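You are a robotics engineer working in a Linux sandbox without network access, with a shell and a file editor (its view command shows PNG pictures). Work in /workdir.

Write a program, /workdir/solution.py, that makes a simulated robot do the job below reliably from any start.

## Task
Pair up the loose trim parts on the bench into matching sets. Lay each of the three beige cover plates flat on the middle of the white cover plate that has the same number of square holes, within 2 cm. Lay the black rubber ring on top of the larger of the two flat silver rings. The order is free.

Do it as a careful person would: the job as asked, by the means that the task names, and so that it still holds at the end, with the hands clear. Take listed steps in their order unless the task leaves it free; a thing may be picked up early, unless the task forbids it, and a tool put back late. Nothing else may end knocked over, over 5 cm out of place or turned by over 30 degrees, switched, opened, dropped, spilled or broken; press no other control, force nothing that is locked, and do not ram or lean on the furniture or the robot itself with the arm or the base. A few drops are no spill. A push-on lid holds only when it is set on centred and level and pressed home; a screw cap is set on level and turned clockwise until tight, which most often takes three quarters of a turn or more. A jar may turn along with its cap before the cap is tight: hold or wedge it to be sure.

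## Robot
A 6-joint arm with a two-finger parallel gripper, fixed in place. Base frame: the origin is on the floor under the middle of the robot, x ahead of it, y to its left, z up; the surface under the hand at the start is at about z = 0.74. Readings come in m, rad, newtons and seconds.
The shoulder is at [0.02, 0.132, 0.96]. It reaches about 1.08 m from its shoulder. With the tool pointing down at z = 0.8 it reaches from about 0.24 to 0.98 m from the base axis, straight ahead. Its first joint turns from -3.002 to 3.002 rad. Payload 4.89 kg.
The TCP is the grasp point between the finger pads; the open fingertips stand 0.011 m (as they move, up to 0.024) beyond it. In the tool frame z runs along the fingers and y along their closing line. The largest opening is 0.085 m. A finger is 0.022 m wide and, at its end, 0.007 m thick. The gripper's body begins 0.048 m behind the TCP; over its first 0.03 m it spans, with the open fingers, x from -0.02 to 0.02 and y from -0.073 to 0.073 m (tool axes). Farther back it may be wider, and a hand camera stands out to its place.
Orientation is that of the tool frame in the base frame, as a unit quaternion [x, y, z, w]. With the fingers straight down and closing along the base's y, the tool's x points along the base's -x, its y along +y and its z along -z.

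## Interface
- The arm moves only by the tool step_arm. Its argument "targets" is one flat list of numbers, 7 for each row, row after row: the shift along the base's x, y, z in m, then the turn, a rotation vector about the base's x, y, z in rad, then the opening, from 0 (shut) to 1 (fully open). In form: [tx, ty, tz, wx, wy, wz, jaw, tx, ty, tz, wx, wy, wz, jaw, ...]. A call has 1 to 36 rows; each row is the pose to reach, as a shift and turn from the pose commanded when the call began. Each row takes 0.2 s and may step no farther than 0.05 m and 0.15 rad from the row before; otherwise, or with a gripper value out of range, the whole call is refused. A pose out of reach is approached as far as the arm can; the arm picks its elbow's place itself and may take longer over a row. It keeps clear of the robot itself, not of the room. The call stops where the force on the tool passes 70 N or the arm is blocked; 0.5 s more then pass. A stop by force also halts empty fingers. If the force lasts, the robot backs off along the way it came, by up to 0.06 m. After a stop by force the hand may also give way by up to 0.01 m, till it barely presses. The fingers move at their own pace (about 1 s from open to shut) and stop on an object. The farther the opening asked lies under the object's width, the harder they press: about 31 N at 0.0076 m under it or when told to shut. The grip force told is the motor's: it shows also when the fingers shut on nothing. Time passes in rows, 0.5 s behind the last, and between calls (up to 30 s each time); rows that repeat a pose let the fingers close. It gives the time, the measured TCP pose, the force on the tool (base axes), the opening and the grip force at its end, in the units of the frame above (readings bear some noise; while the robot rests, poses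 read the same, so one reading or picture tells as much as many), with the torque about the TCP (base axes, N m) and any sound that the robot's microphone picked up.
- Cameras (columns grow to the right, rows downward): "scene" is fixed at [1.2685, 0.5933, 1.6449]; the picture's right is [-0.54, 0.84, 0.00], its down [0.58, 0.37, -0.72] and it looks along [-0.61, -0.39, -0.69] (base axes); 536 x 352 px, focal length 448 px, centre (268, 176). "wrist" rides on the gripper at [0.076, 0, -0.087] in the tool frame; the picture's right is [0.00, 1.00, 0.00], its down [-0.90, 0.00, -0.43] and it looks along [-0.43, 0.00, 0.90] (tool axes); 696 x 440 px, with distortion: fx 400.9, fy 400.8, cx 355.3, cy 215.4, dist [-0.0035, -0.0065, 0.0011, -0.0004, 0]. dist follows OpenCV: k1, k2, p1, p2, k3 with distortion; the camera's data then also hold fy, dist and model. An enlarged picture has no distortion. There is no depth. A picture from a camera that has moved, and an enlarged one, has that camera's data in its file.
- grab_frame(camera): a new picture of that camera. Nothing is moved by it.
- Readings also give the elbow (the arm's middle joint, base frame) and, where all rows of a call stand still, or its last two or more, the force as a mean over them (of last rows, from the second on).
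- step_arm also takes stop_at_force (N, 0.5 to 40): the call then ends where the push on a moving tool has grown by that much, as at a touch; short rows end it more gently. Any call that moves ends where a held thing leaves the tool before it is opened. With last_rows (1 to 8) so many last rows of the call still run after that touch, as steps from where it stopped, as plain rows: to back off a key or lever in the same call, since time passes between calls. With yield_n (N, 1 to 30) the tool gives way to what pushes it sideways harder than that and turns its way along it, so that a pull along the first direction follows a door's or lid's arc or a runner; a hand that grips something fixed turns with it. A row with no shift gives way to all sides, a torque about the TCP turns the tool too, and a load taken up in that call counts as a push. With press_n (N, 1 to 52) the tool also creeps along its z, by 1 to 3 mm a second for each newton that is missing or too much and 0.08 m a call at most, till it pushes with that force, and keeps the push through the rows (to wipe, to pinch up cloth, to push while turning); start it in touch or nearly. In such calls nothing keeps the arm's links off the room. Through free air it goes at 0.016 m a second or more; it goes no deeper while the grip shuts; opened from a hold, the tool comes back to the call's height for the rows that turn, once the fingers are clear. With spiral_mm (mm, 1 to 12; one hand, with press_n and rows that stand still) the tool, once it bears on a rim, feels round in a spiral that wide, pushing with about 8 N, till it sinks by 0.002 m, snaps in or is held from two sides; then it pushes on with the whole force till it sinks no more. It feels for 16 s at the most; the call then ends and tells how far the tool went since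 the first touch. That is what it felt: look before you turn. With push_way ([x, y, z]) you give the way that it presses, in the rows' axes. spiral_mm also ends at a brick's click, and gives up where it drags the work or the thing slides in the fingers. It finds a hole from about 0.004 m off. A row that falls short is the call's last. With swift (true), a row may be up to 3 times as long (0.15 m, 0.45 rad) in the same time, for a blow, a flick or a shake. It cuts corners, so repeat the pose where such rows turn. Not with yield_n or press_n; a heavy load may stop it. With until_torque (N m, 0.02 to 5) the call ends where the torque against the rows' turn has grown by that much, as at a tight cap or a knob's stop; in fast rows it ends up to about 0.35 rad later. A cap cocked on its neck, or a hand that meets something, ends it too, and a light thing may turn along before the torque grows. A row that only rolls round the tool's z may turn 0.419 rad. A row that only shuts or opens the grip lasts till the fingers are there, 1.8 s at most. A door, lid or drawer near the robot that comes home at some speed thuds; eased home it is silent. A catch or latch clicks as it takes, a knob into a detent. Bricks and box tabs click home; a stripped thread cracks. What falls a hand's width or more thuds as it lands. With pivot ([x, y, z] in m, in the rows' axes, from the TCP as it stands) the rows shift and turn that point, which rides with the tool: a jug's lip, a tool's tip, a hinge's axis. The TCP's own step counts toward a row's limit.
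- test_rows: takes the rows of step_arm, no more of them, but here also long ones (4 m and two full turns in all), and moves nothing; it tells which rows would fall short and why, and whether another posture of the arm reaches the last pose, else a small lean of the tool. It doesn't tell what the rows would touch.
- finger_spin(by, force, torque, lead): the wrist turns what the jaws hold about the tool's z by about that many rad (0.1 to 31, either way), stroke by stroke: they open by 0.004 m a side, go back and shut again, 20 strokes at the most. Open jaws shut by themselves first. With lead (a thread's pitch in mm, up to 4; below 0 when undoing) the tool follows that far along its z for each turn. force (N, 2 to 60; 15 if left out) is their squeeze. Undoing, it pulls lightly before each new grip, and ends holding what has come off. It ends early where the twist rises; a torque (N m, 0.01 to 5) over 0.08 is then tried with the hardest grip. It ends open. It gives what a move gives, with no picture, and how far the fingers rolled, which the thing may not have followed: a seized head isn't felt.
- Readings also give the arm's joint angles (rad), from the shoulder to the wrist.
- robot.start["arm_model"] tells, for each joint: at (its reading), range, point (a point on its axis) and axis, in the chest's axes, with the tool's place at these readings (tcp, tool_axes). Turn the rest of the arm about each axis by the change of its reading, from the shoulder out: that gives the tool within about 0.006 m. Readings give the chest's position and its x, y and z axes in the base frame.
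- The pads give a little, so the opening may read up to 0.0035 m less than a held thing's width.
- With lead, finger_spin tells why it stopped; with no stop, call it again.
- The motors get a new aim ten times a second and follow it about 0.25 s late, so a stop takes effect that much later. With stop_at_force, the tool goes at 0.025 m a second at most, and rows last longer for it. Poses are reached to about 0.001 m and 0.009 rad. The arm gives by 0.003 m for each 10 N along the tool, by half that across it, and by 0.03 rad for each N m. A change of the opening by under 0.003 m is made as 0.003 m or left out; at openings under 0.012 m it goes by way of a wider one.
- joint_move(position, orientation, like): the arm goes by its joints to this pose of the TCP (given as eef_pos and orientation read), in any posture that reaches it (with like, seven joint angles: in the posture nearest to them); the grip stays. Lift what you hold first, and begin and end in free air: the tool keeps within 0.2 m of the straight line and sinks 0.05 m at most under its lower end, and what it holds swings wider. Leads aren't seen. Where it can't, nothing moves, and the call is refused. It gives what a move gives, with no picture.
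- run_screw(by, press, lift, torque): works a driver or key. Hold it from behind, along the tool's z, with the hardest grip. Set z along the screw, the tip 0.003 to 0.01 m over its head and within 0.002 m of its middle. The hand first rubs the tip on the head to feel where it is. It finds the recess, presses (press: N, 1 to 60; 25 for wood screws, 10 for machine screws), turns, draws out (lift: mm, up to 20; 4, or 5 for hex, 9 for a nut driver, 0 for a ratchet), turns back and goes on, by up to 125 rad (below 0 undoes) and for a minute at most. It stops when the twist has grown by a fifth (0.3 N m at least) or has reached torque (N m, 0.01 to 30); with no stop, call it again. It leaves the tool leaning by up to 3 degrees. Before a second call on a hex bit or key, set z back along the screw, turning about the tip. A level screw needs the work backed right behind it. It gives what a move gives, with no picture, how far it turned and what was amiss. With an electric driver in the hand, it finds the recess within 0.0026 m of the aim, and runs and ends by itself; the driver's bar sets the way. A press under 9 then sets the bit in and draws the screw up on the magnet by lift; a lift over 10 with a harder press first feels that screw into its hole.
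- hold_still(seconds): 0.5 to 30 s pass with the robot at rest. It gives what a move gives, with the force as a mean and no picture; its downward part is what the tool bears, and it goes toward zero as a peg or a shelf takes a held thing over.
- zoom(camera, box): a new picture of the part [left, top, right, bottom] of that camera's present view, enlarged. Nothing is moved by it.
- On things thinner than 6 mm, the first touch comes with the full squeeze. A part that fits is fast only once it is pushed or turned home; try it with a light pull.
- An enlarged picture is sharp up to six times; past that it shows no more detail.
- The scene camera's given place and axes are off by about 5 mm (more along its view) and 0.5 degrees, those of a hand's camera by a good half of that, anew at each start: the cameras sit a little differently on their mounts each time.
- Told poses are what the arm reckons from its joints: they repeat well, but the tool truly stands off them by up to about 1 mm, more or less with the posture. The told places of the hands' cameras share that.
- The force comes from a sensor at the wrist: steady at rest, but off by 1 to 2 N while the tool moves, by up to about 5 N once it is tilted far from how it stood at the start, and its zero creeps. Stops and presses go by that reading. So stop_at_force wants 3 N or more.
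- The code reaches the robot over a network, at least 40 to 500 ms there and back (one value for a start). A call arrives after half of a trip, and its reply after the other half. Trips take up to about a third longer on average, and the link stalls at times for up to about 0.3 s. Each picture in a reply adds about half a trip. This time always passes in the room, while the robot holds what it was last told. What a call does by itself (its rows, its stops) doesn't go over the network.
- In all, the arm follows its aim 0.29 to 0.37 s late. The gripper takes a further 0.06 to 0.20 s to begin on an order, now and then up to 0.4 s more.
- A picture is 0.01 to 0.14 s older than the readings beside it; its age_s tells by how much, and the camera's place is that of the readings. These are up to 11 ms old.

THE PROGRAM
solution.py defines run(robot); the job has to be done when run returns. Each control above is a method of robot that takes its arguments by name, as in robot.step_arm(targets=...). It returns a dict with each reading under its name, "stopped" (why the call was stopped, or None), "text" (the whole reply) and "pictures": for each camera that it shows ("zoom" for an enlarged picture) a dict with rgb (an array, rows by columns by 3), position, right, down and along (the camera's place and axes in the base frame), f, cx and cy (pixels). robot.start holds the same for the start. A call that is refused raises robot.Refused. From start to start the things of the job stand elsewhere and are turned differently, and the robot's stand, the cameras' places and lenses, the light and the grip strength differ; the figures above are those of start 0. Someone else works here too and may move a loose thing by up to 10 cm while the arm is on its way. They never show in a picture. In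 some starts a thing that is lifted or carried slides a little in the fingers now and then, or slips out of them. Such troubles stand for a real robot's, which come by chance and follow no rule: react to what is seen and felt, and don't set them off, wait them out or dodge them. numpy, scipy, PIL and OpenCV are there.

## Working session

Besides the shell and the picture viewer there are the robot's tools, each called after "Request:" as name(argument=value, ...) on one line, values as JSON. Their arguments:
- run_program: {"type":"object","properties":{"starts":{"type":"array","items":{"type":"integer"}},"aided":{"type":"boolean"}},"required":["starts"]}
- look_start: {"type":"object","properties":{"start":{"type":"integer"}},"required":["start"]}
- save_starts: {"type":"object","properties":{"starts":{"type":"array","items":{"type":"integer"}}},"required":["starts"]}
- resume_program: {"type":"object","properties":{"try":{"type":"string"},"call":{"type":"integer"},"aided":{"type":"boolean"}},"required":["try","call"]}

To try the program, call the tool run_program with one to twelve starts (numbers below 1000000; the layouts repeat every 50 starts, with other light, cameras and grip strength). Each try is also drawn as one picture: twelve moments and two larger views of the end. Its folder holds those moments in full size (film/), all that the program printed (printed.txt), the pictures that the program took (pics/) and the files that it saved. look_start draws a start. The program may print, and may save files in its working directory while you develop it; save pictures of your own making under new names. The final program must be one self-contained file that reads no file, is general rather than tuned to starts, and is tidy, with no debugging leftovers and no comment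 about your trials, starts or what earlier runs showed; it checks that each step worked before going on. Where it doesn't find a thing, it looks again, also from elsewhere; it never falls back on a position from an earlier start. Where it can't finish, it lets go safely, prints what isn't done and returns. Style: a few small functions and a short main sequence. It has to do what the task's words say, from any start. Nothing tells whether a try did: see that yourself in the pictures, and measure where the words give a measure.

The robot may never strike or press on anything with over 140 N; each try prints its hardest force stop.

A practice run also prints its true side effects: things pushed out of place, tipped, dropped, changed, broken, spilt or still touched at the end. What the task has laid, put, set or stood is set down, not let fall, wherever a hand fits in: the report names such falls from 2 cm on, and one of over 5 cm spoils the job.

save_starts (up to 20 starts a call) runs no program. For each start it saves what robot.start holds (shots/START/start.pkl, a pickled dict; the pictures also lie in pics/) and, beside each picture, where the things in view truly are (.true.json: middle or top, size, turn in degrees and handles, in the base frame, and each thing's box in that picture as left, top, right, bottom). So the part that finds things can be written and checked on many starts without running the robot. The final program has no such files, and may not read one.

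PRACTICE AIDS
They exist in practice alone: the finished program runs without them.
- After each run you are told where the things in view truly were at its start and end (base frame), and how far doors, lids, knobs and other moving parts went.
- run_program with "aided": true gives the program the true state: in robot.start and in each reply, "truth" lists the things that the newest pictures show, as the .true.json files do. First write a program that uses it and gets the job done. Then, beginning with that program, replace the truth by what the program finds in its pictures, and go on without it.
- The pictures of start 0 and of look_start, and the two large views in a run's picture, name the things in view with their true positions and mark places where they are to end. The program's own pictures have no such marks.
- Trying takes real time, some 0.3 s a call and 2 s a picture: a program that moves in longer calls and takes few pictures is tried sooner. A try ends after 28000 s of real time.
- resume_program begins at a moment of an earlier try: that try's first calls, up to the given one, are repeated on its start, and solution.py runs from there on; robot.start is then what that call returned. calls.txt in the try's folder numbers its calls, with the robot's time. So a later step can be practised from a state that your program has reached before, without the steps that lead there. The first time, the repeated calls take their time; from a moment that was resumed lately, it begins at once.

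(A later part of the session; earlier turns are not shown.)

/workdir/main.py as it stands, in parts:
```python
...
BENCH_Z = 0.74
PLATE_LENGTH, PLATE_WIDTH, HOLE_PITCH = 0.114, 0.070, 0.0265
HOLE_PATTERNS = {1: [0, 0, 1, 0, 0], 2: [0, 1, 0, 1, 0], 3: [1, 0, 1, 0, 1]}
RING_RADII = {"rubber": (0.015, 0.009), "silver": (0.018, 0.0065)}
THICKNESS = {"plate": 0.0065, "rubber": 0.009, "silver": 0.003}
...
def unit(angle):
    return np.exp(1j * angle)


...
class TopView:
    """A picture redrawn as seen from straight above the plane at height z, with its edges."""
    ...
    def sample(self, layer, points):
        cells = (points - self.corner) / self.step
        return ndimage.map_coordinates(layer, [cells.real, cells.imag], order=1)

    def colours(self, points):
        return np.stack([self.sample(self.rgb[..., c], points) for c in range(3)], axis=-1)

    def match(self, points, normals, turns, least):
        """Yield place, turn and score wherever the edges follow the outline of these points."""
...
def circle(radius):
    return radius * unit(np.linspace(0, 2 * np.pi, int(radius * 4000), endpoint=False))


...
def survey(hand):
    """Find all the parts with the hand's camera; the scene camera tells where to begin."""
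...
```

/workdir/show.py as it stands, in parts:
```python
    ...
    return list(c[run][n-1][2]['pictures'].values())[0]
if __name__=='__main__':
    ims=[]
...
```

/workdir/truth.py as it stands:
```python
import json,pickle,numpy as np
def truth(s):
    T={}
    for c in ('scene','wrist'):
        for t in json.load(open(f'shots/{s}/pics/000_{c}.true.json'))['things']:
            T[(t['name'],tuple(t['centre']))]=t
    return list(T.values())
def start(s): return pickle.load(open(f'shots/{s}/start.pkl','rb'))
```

```bash
cd /workdir && cat > ds.py <<'E'
"""Labelled wrist pictures: (tag, picture, [(kind, holes, colour, place, z, yaw)])"""
import pickle,numpy as np,glob
from truth import truth
ORDER=[(2,'beige'),(2,'white'),(1,'beige'),(1,'white'),(3,'beige'),(3,'white')]
def load(run): return pickle.load(open(f'runs/{run}/log.pkl','rb'))
E
python - <<'E'
import pickle
from ds import *
L=load('005_start0')
for n in (3,15,28,60,130):
    r=L[n][2]; print(n,L[n][0],[(t['name'][:10],t['centre']) for t in r['truth']])
import json
print(json.load(open('shots/0/pics/000_scene.true.json'))['things'][:3])
E
```

```text
3 grab_frame [('wall plate', [0.646, -0.447, 0.743]), ('wall plate', [0.687, 0.146, 0.743]), ('wall plate', [0.647, -0.02, 0.743]), ('wall plate', [0.663, 0.609, 0.743]), ('wall plate', [0.657, 0.403, 0.743]), ('wall plate', [0.869, -0.093, 0.743]), ('rubber gro', [0.858, 0.135, 0.745]), ('m twelve w', [0.755, 0.412, 0.741]), ('white lead', [0.832, 0.523, 0.746])]
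15 grab_frame [('wall plate', [0.646, -0.447, 0.743]), ('wall plate', [0.687, 0.146, 0.743]), ('wall plate', [0.647, -0.02, 0.743]), ('wall plate', [0.663, 0.609, 0.743]), ('wall plate', [0.657, 0.403, 0.743]), ('wall plate', [0.869, -0.093, 0.743]), ('rubber gro', [0.858, 0.135, 0.745]), ('m twelve w', [0.755, 0.412, 0.741]), ('m six wash', [0.84, 0.064, 0.741]), ('lithium ce', [0.868, -0.32, 0.749]), ('insert pre', [1.034, 0.022, 0.795]), ('lithium ce', [0.912, -0.32, 0.749]), ('white test', [0.851, 0.374, 0.743]), ('lithium ce', [0.956, -0.32, 0.749])]
28 grab_frame [('wall plate', [0.646, -0.447, 0.743]), ('wall plate', [0.687, 0.146, 0.743]), ('wall plate', [0.654, 0.605, 0.75]), ('wall plate', [0.663, 0.609, 0.743]), ('wall plate', [0.657, 0.403, 0.743]), ('wall plate', [0.869, -0.093, 0.743]), ('rubber gro', [0.858, 0.135, 0.745]), ('m twelve w', [0.755, 0.412, 0.741]), ('white test', [0.851, 0.374, 0.743]), ('green test', [0.921, 0.374, 0.743])]
60 step_arm [('wall plate', [0.646, -0.082, 0.743]), ('wall plate', [0.687, 0.146, 0.743]), ('wall plate', [0.654, 0.605, 0.75]), ('wall plate', [0.663, 0.609, 0.743]), ('wall plate', [0.657, 0.403, 0.743]), ('wall plate', [0.869, -0.093, 0.743]), ('rubber gro', [0.858, 0.135, 0.745]), ('m twelve w', [0.755, 0.412, 0.741]), ('m six wash', [0.84, 0.064, 0.741]), ('lithium ce', [0.868, -0.32, 0.749]), ('lithium ce', [0.912, -0.32, 0.749]), ('lithium ce', [0.956, -0.32, 0.749]), ('insert pre', [1.034, 0.022, 0.795]), ('lithium ce', [1.0, -0.32, 0.749]), ('keystone j', [0.867, -0.451, 0.755])]
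130 step_arm [('wall plate', [0.686, 0.15, 0.75]), ('wall plate', [0.687, 0.146, 0.743]), ('wall plate', [0.654, 0.605, 0.75]), ('wall plate', [0.663, 0.609, 0.743]), ('wall plate', [0.882, -0.088, 0.75]), ('wall plate', [0.869, -0.093, 0.743]), ('rubber gro', [0.858, 0.135, 0.745]), ('m twelve w', [0.755, 0.412, 0.741]), ('lithium ce', [0.868, -0.32, 0.749]), ('lithium ce', [0.912, -0.32, 0.749]), ('lithium ce', [0.956, -0.32, 0.749])]
[{'name': 'wall plate', 'centre': [0.646, -0.447, 0.743], 'size': [0.07, 0.114, 0.007], 'yaw': 0.0, 'tilt': 0, 'foot_top_z': [0.74, 0.746], 'box': [76, 131, 117, 155]}, {'name': 'wall plate', 'centre': [0.687, 0.146, 0.743], 'size': [0.07, 0.114, 0.007], 'yaw': -58.0, 'tilt': 0, 'foot_top_z': [0.74, 0.746], 'box': [229, 214, 259, 250]}, {'name': 'wall plate', 'centre': [0.647, -0.02, 0.743], 'size': [0.07, 0.114, 0.007], 'yaw': 10.0, 'tilt': 0, 'foot_top_z': [0.74, 0.746], 'box': [179, 182, 227, 211]}]
```

```bash
cd /workdir && cat > ds.py <<'E'
"""Labelled wrist pictures: (tag, picture, [(kind, holes, colour, place, z)], loaded)"""
import pickle,numpy as np,glob
from truth import truth
ORDER=[('plate',2,'beige'),('plate',2,'white'),('plate',1,'beige'),('plate',1,'white'),('plate',3,'beige'),('plate',3,'white'),('rubber',0,''),('silver',0,'')]
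def load(run): return pickle.load(open(f'runs/{run}/log.pkl','rb'))
def label(T): return [(*o,complex(*t['centre'][:2]),t['centre'][2]) for o,t in zip(ORDER,T)]
def pictures(run):
    held=False
    for n,(name,k,r) in enumerate(load(run),1):
        if 'grip_force' in r: held=r['grip_force']>2
        if name=='grab_frame' and k['camera']=='wrist': yield f'{run}:{n}',r['pictures']['wrist'],label(r['truth']),held
def surveys():
    for s in range(12):
        T=truth(s);P=[t for t in T if t['name']=='wall plate']
        if len(P)!=6: print('skip',s);continue
        T=P+[t for n in('rubber grommet','m twelve washer') for t in T if t['name']==n]
        for i,v in enumerate(pickle.load(open(f'runs/004_start{s}/survey.pkl','rb'))): yield f's{s}:{i}',v['pic'],label(T),False
E
cat > /tmp/f1.py <<'E'
import sys;sys.path.insert(0,'/workdir')
from ds import *
from main import *
import itertools
side = np.linspace(-0.48, 0.48, 56) * PLATE_LENGTH + 0.5j * PLATE_WIDTH
end = np.linspace(-0.48j, 0.48j, 34) * PLATE_WIDTH + 0.5 * PLATE_LENGTH
outline = np.r_[side, end, -side, -end]
normals = np.tile(np.r_[np.full(len(side), 1j), np.ones(len(end))], 2)
out=[]
for tag,p,T,held in itertools.chain(surveys(),*[pictures(r) for r in('005_start0','005_start5','005_start17')]):
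    if tag.startswith('005_start0:') and int(tag.split(':')[1])>146 and int(tag.split(':')[1]) not in(188,190,192,194): continue
    view=TopView(p,BENCH_Z+.7*.0065,.002)
    for place,turn,score in view.match(outline,normals,np.radians(np.arange(0,180,5)),.4):
        g=(np.arange(-70,71,1)[:,None]+1j*np.arange(-48,49,1))*.001*unit(turn)+place
        near=sorted([t for t in T if t[0]=='plate' and abs(t[3]-place)<.018],key=lambda t:-t[4])
        out.append(dict(tag=tag,place=place,turn=turn,score=score,rgb=view.colours(g).astype(np.float16),e=(view.sample(view.edges,g)/unit(2*turn)).astype(np.complex64),w=(view.sample(view.weighted_edges,g)/unit(2*turn)).astype(np.complex64),lab=near[0] if near else None,z=p['position'][2]))
pickle.dump(out,open('/tmp/cand.pkl','wb'));print(len(out),sum(o['lab'] is not None for o in out))
E
time python /tmp/f1.py
```

```text
4278 446
real	2m1.109s
user	1m57.644s
sys	0m4.040s
```

```bash
cd /workdir && cat > /tmp/f2.py <<'E'
import sys;sys.path.insert(0,'/workdir')
import pickle,numpy as np
from main import *
C=pickle.load(open('/tmp/cand.pkl','rb'))
def feats(o):
    rgb=o['rgb'].astype(float);e=o['e'];w=o['w']
    face=np.r_[rgb[70-48:70+49,48+14:48+29].reshape(-1,3),rgb[70-48:70+49,48-28:48-13].reshape(-1,3)]
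    col=np.median(face,0);even=np.percentile(abs(face[:,0]/col[0]-1),75)
    xs=[70+int(round(k*13.25)) for k in range(-2,3)]
    # strength of edges running along the plate, on either side of each spot
    S=np.array([min((-w[x-3:x+4,48+a:48+b].real).mean(0).max() for a,b in((4,13),(-12,-3))) for x in xs])
    E=np.array([min((-e[x-3:x+4,48+a:48+b].real).mean(0).max() for a,b in((4,13),(-12,-3))) for x in xs])
    M=np.array([(-w[x-3:x+4,48-11:48+12].real).mean() for x in xs])
    return col,even,S,E,M
def decide(v):
    m={h:(v[np.array(p,bool)].min(),v[~np.array(p,bool)].max()) for h,p in HOLE_PATTERNS.items()}
    h=max(m,key=lambda h:m[h][0]-m[h][1]);return h,m[h]
rows=[]
for o in C:
    col,even,S,E,M=feats(o);rows.append((o,col,even,decide(S),decide(E),decide(M)))
for name,i,test in (('S',3,lambda a,b:a>2*b+.15),('S',3,lambda a,b:a>2*b+.3),('E',4,lambda a,b:a>b+.25),('M',5,lambda a,b:a>2*b+.1),('M',5,lambda a,b:a>2*b+.2),('M',5,lambda a,b:a>3*b+.1)):
  for ev,sc in((.15,.45),(.3,.45),(.3,.55)):
    ok=[r for r in rows if r[1][0]>110 and r[2]<ev and r[0]['score']>sc and test(*r[i][1])]
    print(name,ev,sc,'right',sum(r[0]['lab'] is not None and r[0]['lab'][1]==r[i][0] for r in ok),'wrong',sum(r[0]['lab'] is not None and r[0]['lab'][1]!=r[i][0] for r in ok),'false',sum(r[0]['lab'] is None for r in ok))
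pickle.dump([({k:v for k,v in r[0].items() if k not in('rgb','e','w')},*r[1:]) for r in rows],open('/tmp/rows.pkl','wb'))
print(sum(r[0]['lab'] is not None and r[0]['score']>.55 for r in rows))
for r in rows:
    if r[0]['lab'] is not None and r[0]['score']>.55 and not(r[5][1][0]>2*r[5][1][1]+.1 and r[5][0]==r[0]['lab'][1] and r[2]<.3 and r[1][0]>110): print(r[0]['tag'],r[0]['lab'][1:3],round(r[0]['lab'][4],3),round(r[0]['score'],2),r[1].round(),round(r[2],2),r[3][0],np.round(r[3][1],2),r[5][0],np.round(r[5][1],2))
E
python /tmp/f2.py
```

```text
S 0.15 0.45 right 391 wrong 0 false 25
S 0.3 0.45 right 392 wrong 0 false 60
S 0.3 0.55 right 380 wrong 0 false 15
S 0.15 0.45 right 386 wrong 0 false 22
S 0.3 0.45 right 387 wrong 0 false 49
S 0.3 0.55 right 375 wrong 0 false 13
E 0.15 0.45 right 391 wrong 0 false 24
E 0.3 0.45 right 392 wrong 0 false 52
E 0.3 0.55 right 380 wrong 0 false 16
M 0.15 0.45 right 407 wrong 1 false 36
M 0.3 0.45 right 407 wrong 2 false 86
M 0.3 0.55 right 388 wrong 1 false 33
M 0.15 0.45 right 406 wrong 1 false 32
M 0.3 0.45 right 406 wrong 2 false 65
M 0.3 0.55 right 387 wrong 1 false 21
M 0.15 0.45 right 406 wrong 1 false 38
M 0.3 0.45 right 406 wrong 2 false 93
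M 0.3 0.55 right 387 wrong 1 false 37
399
s11:0 (1, 'white') 0.743 0.59 [254. 254. 254.] 0.0 2 [0.   0.37] 2 [ 0. -0.]
s11:1 (1, 'white') 0.743 0.59 [224. 220. 216.] 0.03 2 [0.   0.98] 1 [0.   0.03]
005_start0:112 (1, 'beige') 0.75 0.64 [252. 230. 187.] 0.64 1 [0.18 0.43] 1 [0.49 0.81]
005_start0:130 (3, 'beige') 0.75 0.55 [249. 231. 194.] 0.06 2 [0. 0.] 3 [ 0.08 -0.  ]
005_start0:132 (3, 'beige') 0.75 0.61 [236. 218. 184.] 0.09 3 [0.03 0.02] 3 [0.09 0.01]
005_start0:134 (3, 'beige') 0.75 0.59 [226. 207. 175.] 0.13 1 [0.1  0.16] 3 [0.08 0.04]
005_start0:144 (3, 'beige') 0.75 0.61 [228. 210. 178.] 0.11 3 [0.03 0.01] 3 [0.08 0.  ]
005_start0:146 (3, 'beige') 0.75 0.58 [232. 214. 181.] 0.1 1 [0.1  0.15] 3 [0.07 0.04]
005_start5:88 (3, 'beige') 0.75 0.63 [254. 252. 202.] 0.0 3 [0.39 1.79] 3 [-1.09  0.11]
005_start5:155 (2, 'beige') 0.75 0.64 [254. 241. 198.] 0.02 3 [-0.02  0.67] 3 [-0.03 -0.66]
005_start5:167 (3, 'beige') 0.75 0.67 [252. 230. 184.] 0.02 3 [0.42 1.8 ] 3 [-1.08  0.08]/tmp/f2.py:8: RuntimeWarning: divide by zero encountered in divide
  col=np.median(face,0);even=np.percentile(abs(face[:,0]/col[0]-1),75)
/tmp/f2.py:8: RuntimeWarning: invalid value encountered in divide
  col=np.median(face,0);even=np.percentile(abs(face[:,0]/col[0]-1),75)
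```

```bash
cd /workdir && cat > /tmp/f3.py <<'E'
import pickle,numpy as np,cv2
from PIL import Image
C=pickle.load(open('/tmp/cand.pkl','rb'));R=pickle.load(open('/tmp/rows.pkl','rb'))
ims=[]
for o,r in zip(C,R):
    a,b=r[5][1]
    if r[1][0]>110 and r[2]<.3 and o['score']>.45 and a>2*b+.1 and (o['lab'] is None or o['lab'][1]!=r[5][0]):
        im=np.ascontiguousarray(o['rgb'].astype(np.uint8));
        for i,t in enumerate((o['tag'][-10:],f"{o['score']:.2f} e{r[2]:.2f}",f"{r[5][0]} {a:.2f} {b:.2f}")): cv2.putText(im,t,(0,10+i*60),0,.38,(0,255,0))
        ims.append(im)
while len(ims)%15: ims.append(ims[0]*0)
Image.fromarray(np.vstack([np.hstack(ims[i:i+15]) for i in range(0,len(ims),15)])).save('/tmp/a.png')
E
python /tmp/f3.py
```

```text
(no output)
```

View /tmp/a.png

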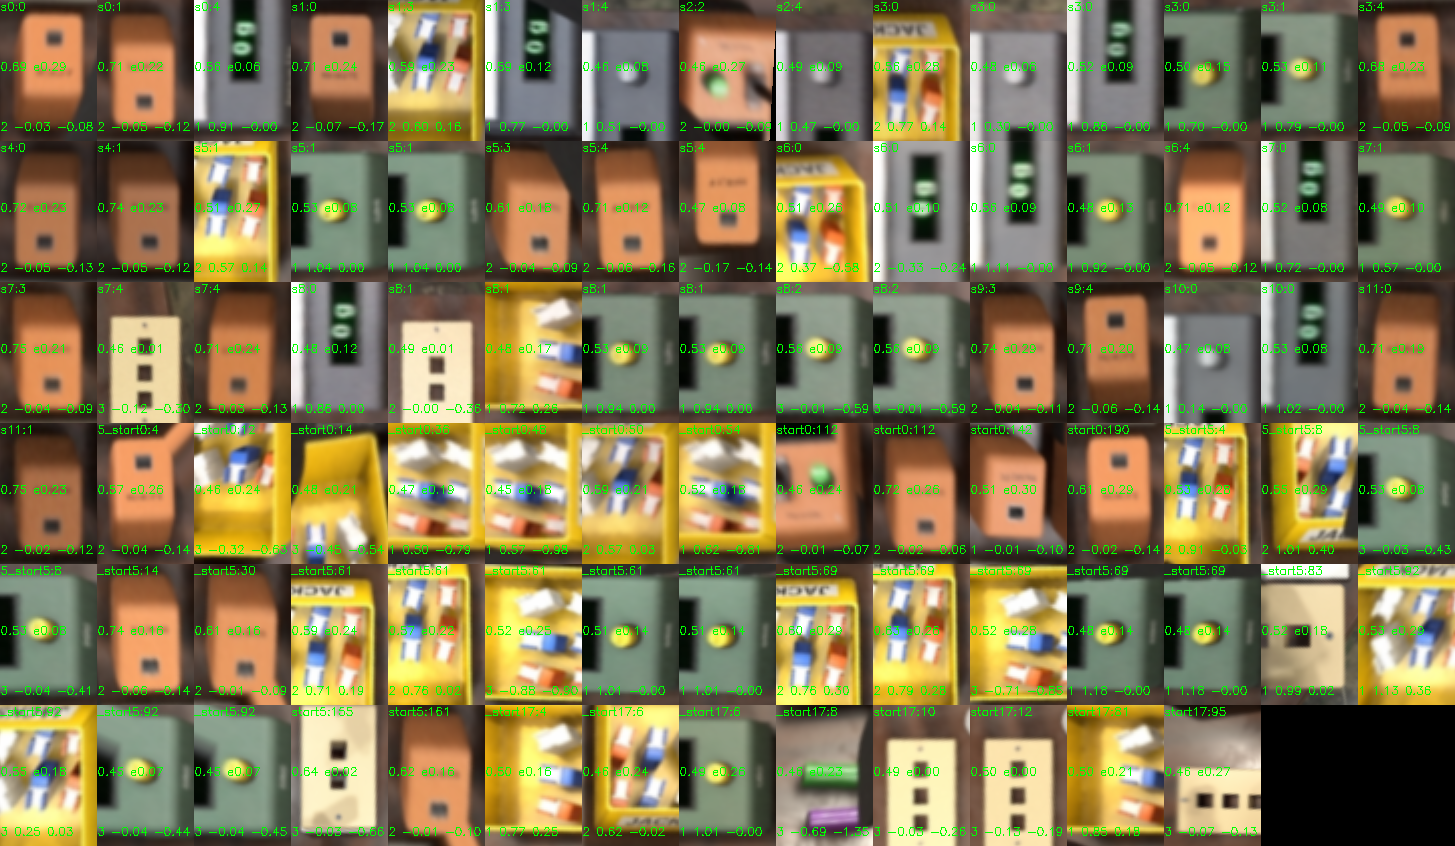

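```bash
cd /workdir && cat > /tmp/f4.py <<'E'
import sys;sys.path.insert(0,'/workdir')
import pickle,numpy as np,warnings;warnings.simplefilter('ignore')
from main import *
C=pickle.load(open('/tmp/cand.pkl','rb'))
rows=[]
for o in C:
    rgb=o['rgb'].astype(float);e=o['e'];w=o['w']
    face=np.r_[rgb[70-48:70+49,48+14:48+29].reshape(-1,3),rgb[70-48:70+49,48-28:48-13].reshape(-1,3)]
    col=np.median(face,0);even=np.percentile(abs(face[:,0]/col[0]-1),75)
    xs=[70+int(round(k*13.25)) for k in range(-2,3)]
    M=np.array([max(0,(-w[x-3:x+4,48-11:48+12].real).mean()) for x in xs])
    m={h:(M[np.array(p,bool)].min(),M[~np.array(p,bool)].max()) for h,p in HOLE_PATTERNS.items()}
    h=max(m,key=lambda h:m[h][0]-m[h][1]);a,b=m[h]
    rough=np.r_[abs(w[70-45:70+46,48+16:48+27]).ravel(),abs(w[70-45:70+46,48-26:48-15]).ravel()].mean()
    if a>2*b+.05 and o['score']>.45 and col[0]>100: rows.append((o['lab'] is not None and o['lab'][1]==h,o['tag'],o['score'],*col,even,rough,h,a,b))
T=[r for r in rows if r[0]];F=[r for r in rows if not r[0]]
A=np.array([r[2:] for r in T]);np.set_printoptions(precision=2,suppress=True,linewidth=200)
print(len(T),len(F));print('score r g b even rough h a b');print(np.percentile(A,[0,1,5,50,95,99,100],axis=0))
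print('r/g',np.percentile(A[:,1]/A[:,2],[0,1,50,99,100]),'r/b',np.percentile(A[:,1]/A[:,3],[0,1,50,99,100]))
for r in F:
    if .95<r[3]/r[4]<1.25 and .88<r[3]/r[5]<1.8 and r[6]<.3: print(r[1],np.array(r[2:]))
print()
for r in T:
    if r[3]<170 or r[7]>.25 or r[6]>.15: print(r[1],np.array(r[2:]))
E
python /tmp/f4.py
```

```text
401 119
score r g b even rough h a b
[[  0.47 192.88 178.   143.12   0.     0.     1.     0.07   0.  ]
 [  0.5  201.5  184.62 148.88   0.     0.     1.     0.11   0.  ]
 [  0.56 215.62 200.25 159.5    0.     0.     1.     0.36   0.  ]
 [  0.88 254.38 245.5  210.88   0.     0.     2.     1.07   0.  ]
 [  0.93 254.75 254.75 254.62   0.03   0.09   3.     1.49   0.  ]
 [  0.94 254.75 254.75 254.75   0.08   0.34   3.     1.78   0.11]
 [  0.94 254.88 254.88 254.88   0.11   0.46   3.     1.87   0.29]]
r/g [0.98 0.98 1.01 1.12 1.14] r/b [0.94 0.95 1.2  1.45 1.49]
s0:4 [  0.56 125.81 127.31 134.     0.06   0.27   1.     0.91   0.  ]
s1:3 [  0.59 205.06 173.62 127.56   0.23   1.12   2.     0.6    0.16]
s1:4 [  0.46 116.12 120.19 131.12   0.08   0.15   1.     0.51   0.  ]
s2:4 [  0.5  104.38 102.44 105.25   0.09   0.31   1.     0.92   0.  ]
s2:4 [  0.49 112.38 107.56 110.5    0.09   0.14   1.     0.47   0.  ]
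s3:0 [  0.48 147.12 144.12 146.5    0.06   0.12   1.     0.3    0.  ]
s3:0 [  0.52 133.62 132.5  136.12   0.09   0.33   1.     0.86   0.  ]
s5:1 [  0.51 214.06 185.75 121.5    0.27   1.21   2.     0.57   0.14]
s6:0 [  0.56 147.12 146.88 147.88   0.09   0.32   1.     1.11   0.  ]
s7:0 [  0.52 120.44 118.69 115.81   0.08   0.3    1.     0.72   0.  ]
s8:0 [  0.48 134.12 131.62 138.38   0.12   0.45   1.     0.86   0.  ]
s10:0 [  0.47 120.97 124.31 126.69   0.08   0.14   1.     0.14   0.  ]
s10:0 [  0.53 110.34 115.75 118.25   0.08   0.24   1.     1.02   0.  ]
005_start0:36 [  0.47 212.62 176.75 138.06   0.19   1.05   1.     0.5    0.  ]
005_start0:48 [  0.45 215.25 178.62 137.     0.18   1.05   1.     0.57   0.  ]
005_start0:54 [  0.52 212.75 177.44 134.94   0.18   1.13   1.     0.62   0.  ]
005_start5:83 [  0.52 209.38 187.56 146.     0.18   0.26   1.     0.99   0.02]
005_start5:92 [  0.53 218.88 212.19 184.81   0.29   0.95   1.     1.13   0.36]
005_start5:92 [  0.55 215.38 183.62 134.38   0.18   1.08   3.     0.25   0.03]
005_start17:4 [  0.54 219.   183.06 124.75   0.23   1.41   2.     0.72   0.32]

005_start0:81 [  0.51 242.5  236.   229.75   0.06   0.34   2.     1.04   0.21]
005_start0:128 [  0.59 240.19 222.62 185.94   0.08   0.43   3.     0.11   0.  ]
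005_start0:130 [  0.55 248.62 231.12 194.38   0.06   0.34   3.     0.08   0.  ]
005_start0:132 [  0.61 236.   218.38 184.31   0.09   0.45   3.     0.09   0.01]
005_start0:142 [  0.55 252.5  240.75 202.     0.05   0.34   3.     0.07   0.  ]
005_start0:144 [  0.61 228.5  209.88 178.     0.11   0.46   3.     0.08   0.  ]
```

```bash
cd /workdir && df -h . | tail -1 && du -sh runs && cat > /tmp/r1.py <<'E'
import sys;sys.path.insert(0,'/workdir')
from ds import *
from main import *
import itertools
out=[]
for tag,p,T,held in itertools.chain(surveys(),*[pictures(r) for r in('005_start0','005_start5','005_start17')]):
  if tag.startswith('005_start0:') and int(tag.split(':')[1])>134 and int(tag.split(':')[1]) not in(174,181,186,204): continue
  for kind,(outer,inner) in RING_RADII.items():
    view=TopView(p,BENCH_Z+.7*THICKNESS[kind],.001)
    outline=np.r_[circle(outer),circle(inner)]
    for place,_,score in view.match(outline,outline/abs(outline),[0.],.45):
        g=(np.arange(-40,41,1)[:,None]+1j*np.arange(-40,41,1))*.001+place
        near=[t for t in T if t[0]==kind and abs(t[3]-place)<.018]
        out.append(dict(tag=tag,kind=kind,place=place,score=score,rgb=view.colours(g).astype(np.float16),lab=near[0] if near else None,z=p['position'][2]))
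pickle.dump(out,open('/tmp/rcand.pkl','wb'));print(len(out),sum(o['lab'] is not None for o in out))
E
time python /tmp/r1.py; cat > /tmp/r2.py <<'E'
import sys;sys.path.insert(0,'/workdir')
import pickle,numpy as np,cv2
from PIL import Image
from main import *
C=pickle.load(open('/tmp/rcand.pkl','rb'))
def at(o,pts): 
    c=np.rint(pts*1000);return o['rgb'][40+c.real.astype(int),40+c.imag.astype(int)].astype(float)
def old(o):
    kind=o['kind'];outer,inner=RING_RADII[kind]
    wall=np.median(at(o,circle((outer+inner)/2)),0)+20;around=at(o,circle(outer+.011))+20;wood=np.median(around,0)
    redder = around[:, 0] / around[:, 1] > 1.03 * wall[0] / wall[1]
    on_wood = np.mean(redder | (around.min(axis=1) > 130)) > 0.7 and wood.max() < 1.7 * wood.min()
    grey = wall.max() < 1.3 * wall.min()
    shade = wall[0] < 0.93 * wood[0] and wall[0] < 170 if kind == "rubber" else wall[2] > 1.1 * wood[2]
    return on_wood and grey and shade and o['score']>.47
if __name__=='__main__':
  ims=[]
  for kind in RING_RADII:
    for true in (True,False):
        S=[o for o in C if o['kind']==kind and (o['lab'] is not None)==true and (true or old(o))]
        print(kind,true,len(S),sum(map(old,S)),np.percentile([o['score'] for o in S],[0,5,25,50,95,100]).round(2))
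        S.sort(key=lambda o:o['score']*(1 if true else -1)+(old(o) if true else 0))
        for o in S[:36]:
            im=np.ascontiguousarray(o['rgb'].astype(np.uint8));cv2.putText(im,f"{o['score']:.2f}{'' if old(o) else ' X'}",(0,10),0,.38,(0,255,0) if true else (255,0,0));ims.append(im)
        while len(ims)%18: ims.append(ims[0]*0)
  Image.fromarray(np.vstack([np.hstack(ims[i:i+18]) for i in range(0,len(ims),18)])).save('/tmp/a.png')
E
python /tmp/r2.py
```

```text
/dev/vda        252G  3.1G   79G   4% /
454M	runs
1384 166
rubber True 89 86 [0.43 0.59 0.73 0.77 0.85 0.87]
rubber False 102 102 [0.47 0.47 0.49 0.52 0.76 0.83]
silver True 77 63 [0.45 0.6  0.77 0.94 0.98 0.98]
silver False 6 6 [0.5  0.51 0.57 0.65 0.8  0.8 ]
real	0m46.913s
user	0m47.622s
sys	0m1.408s
```

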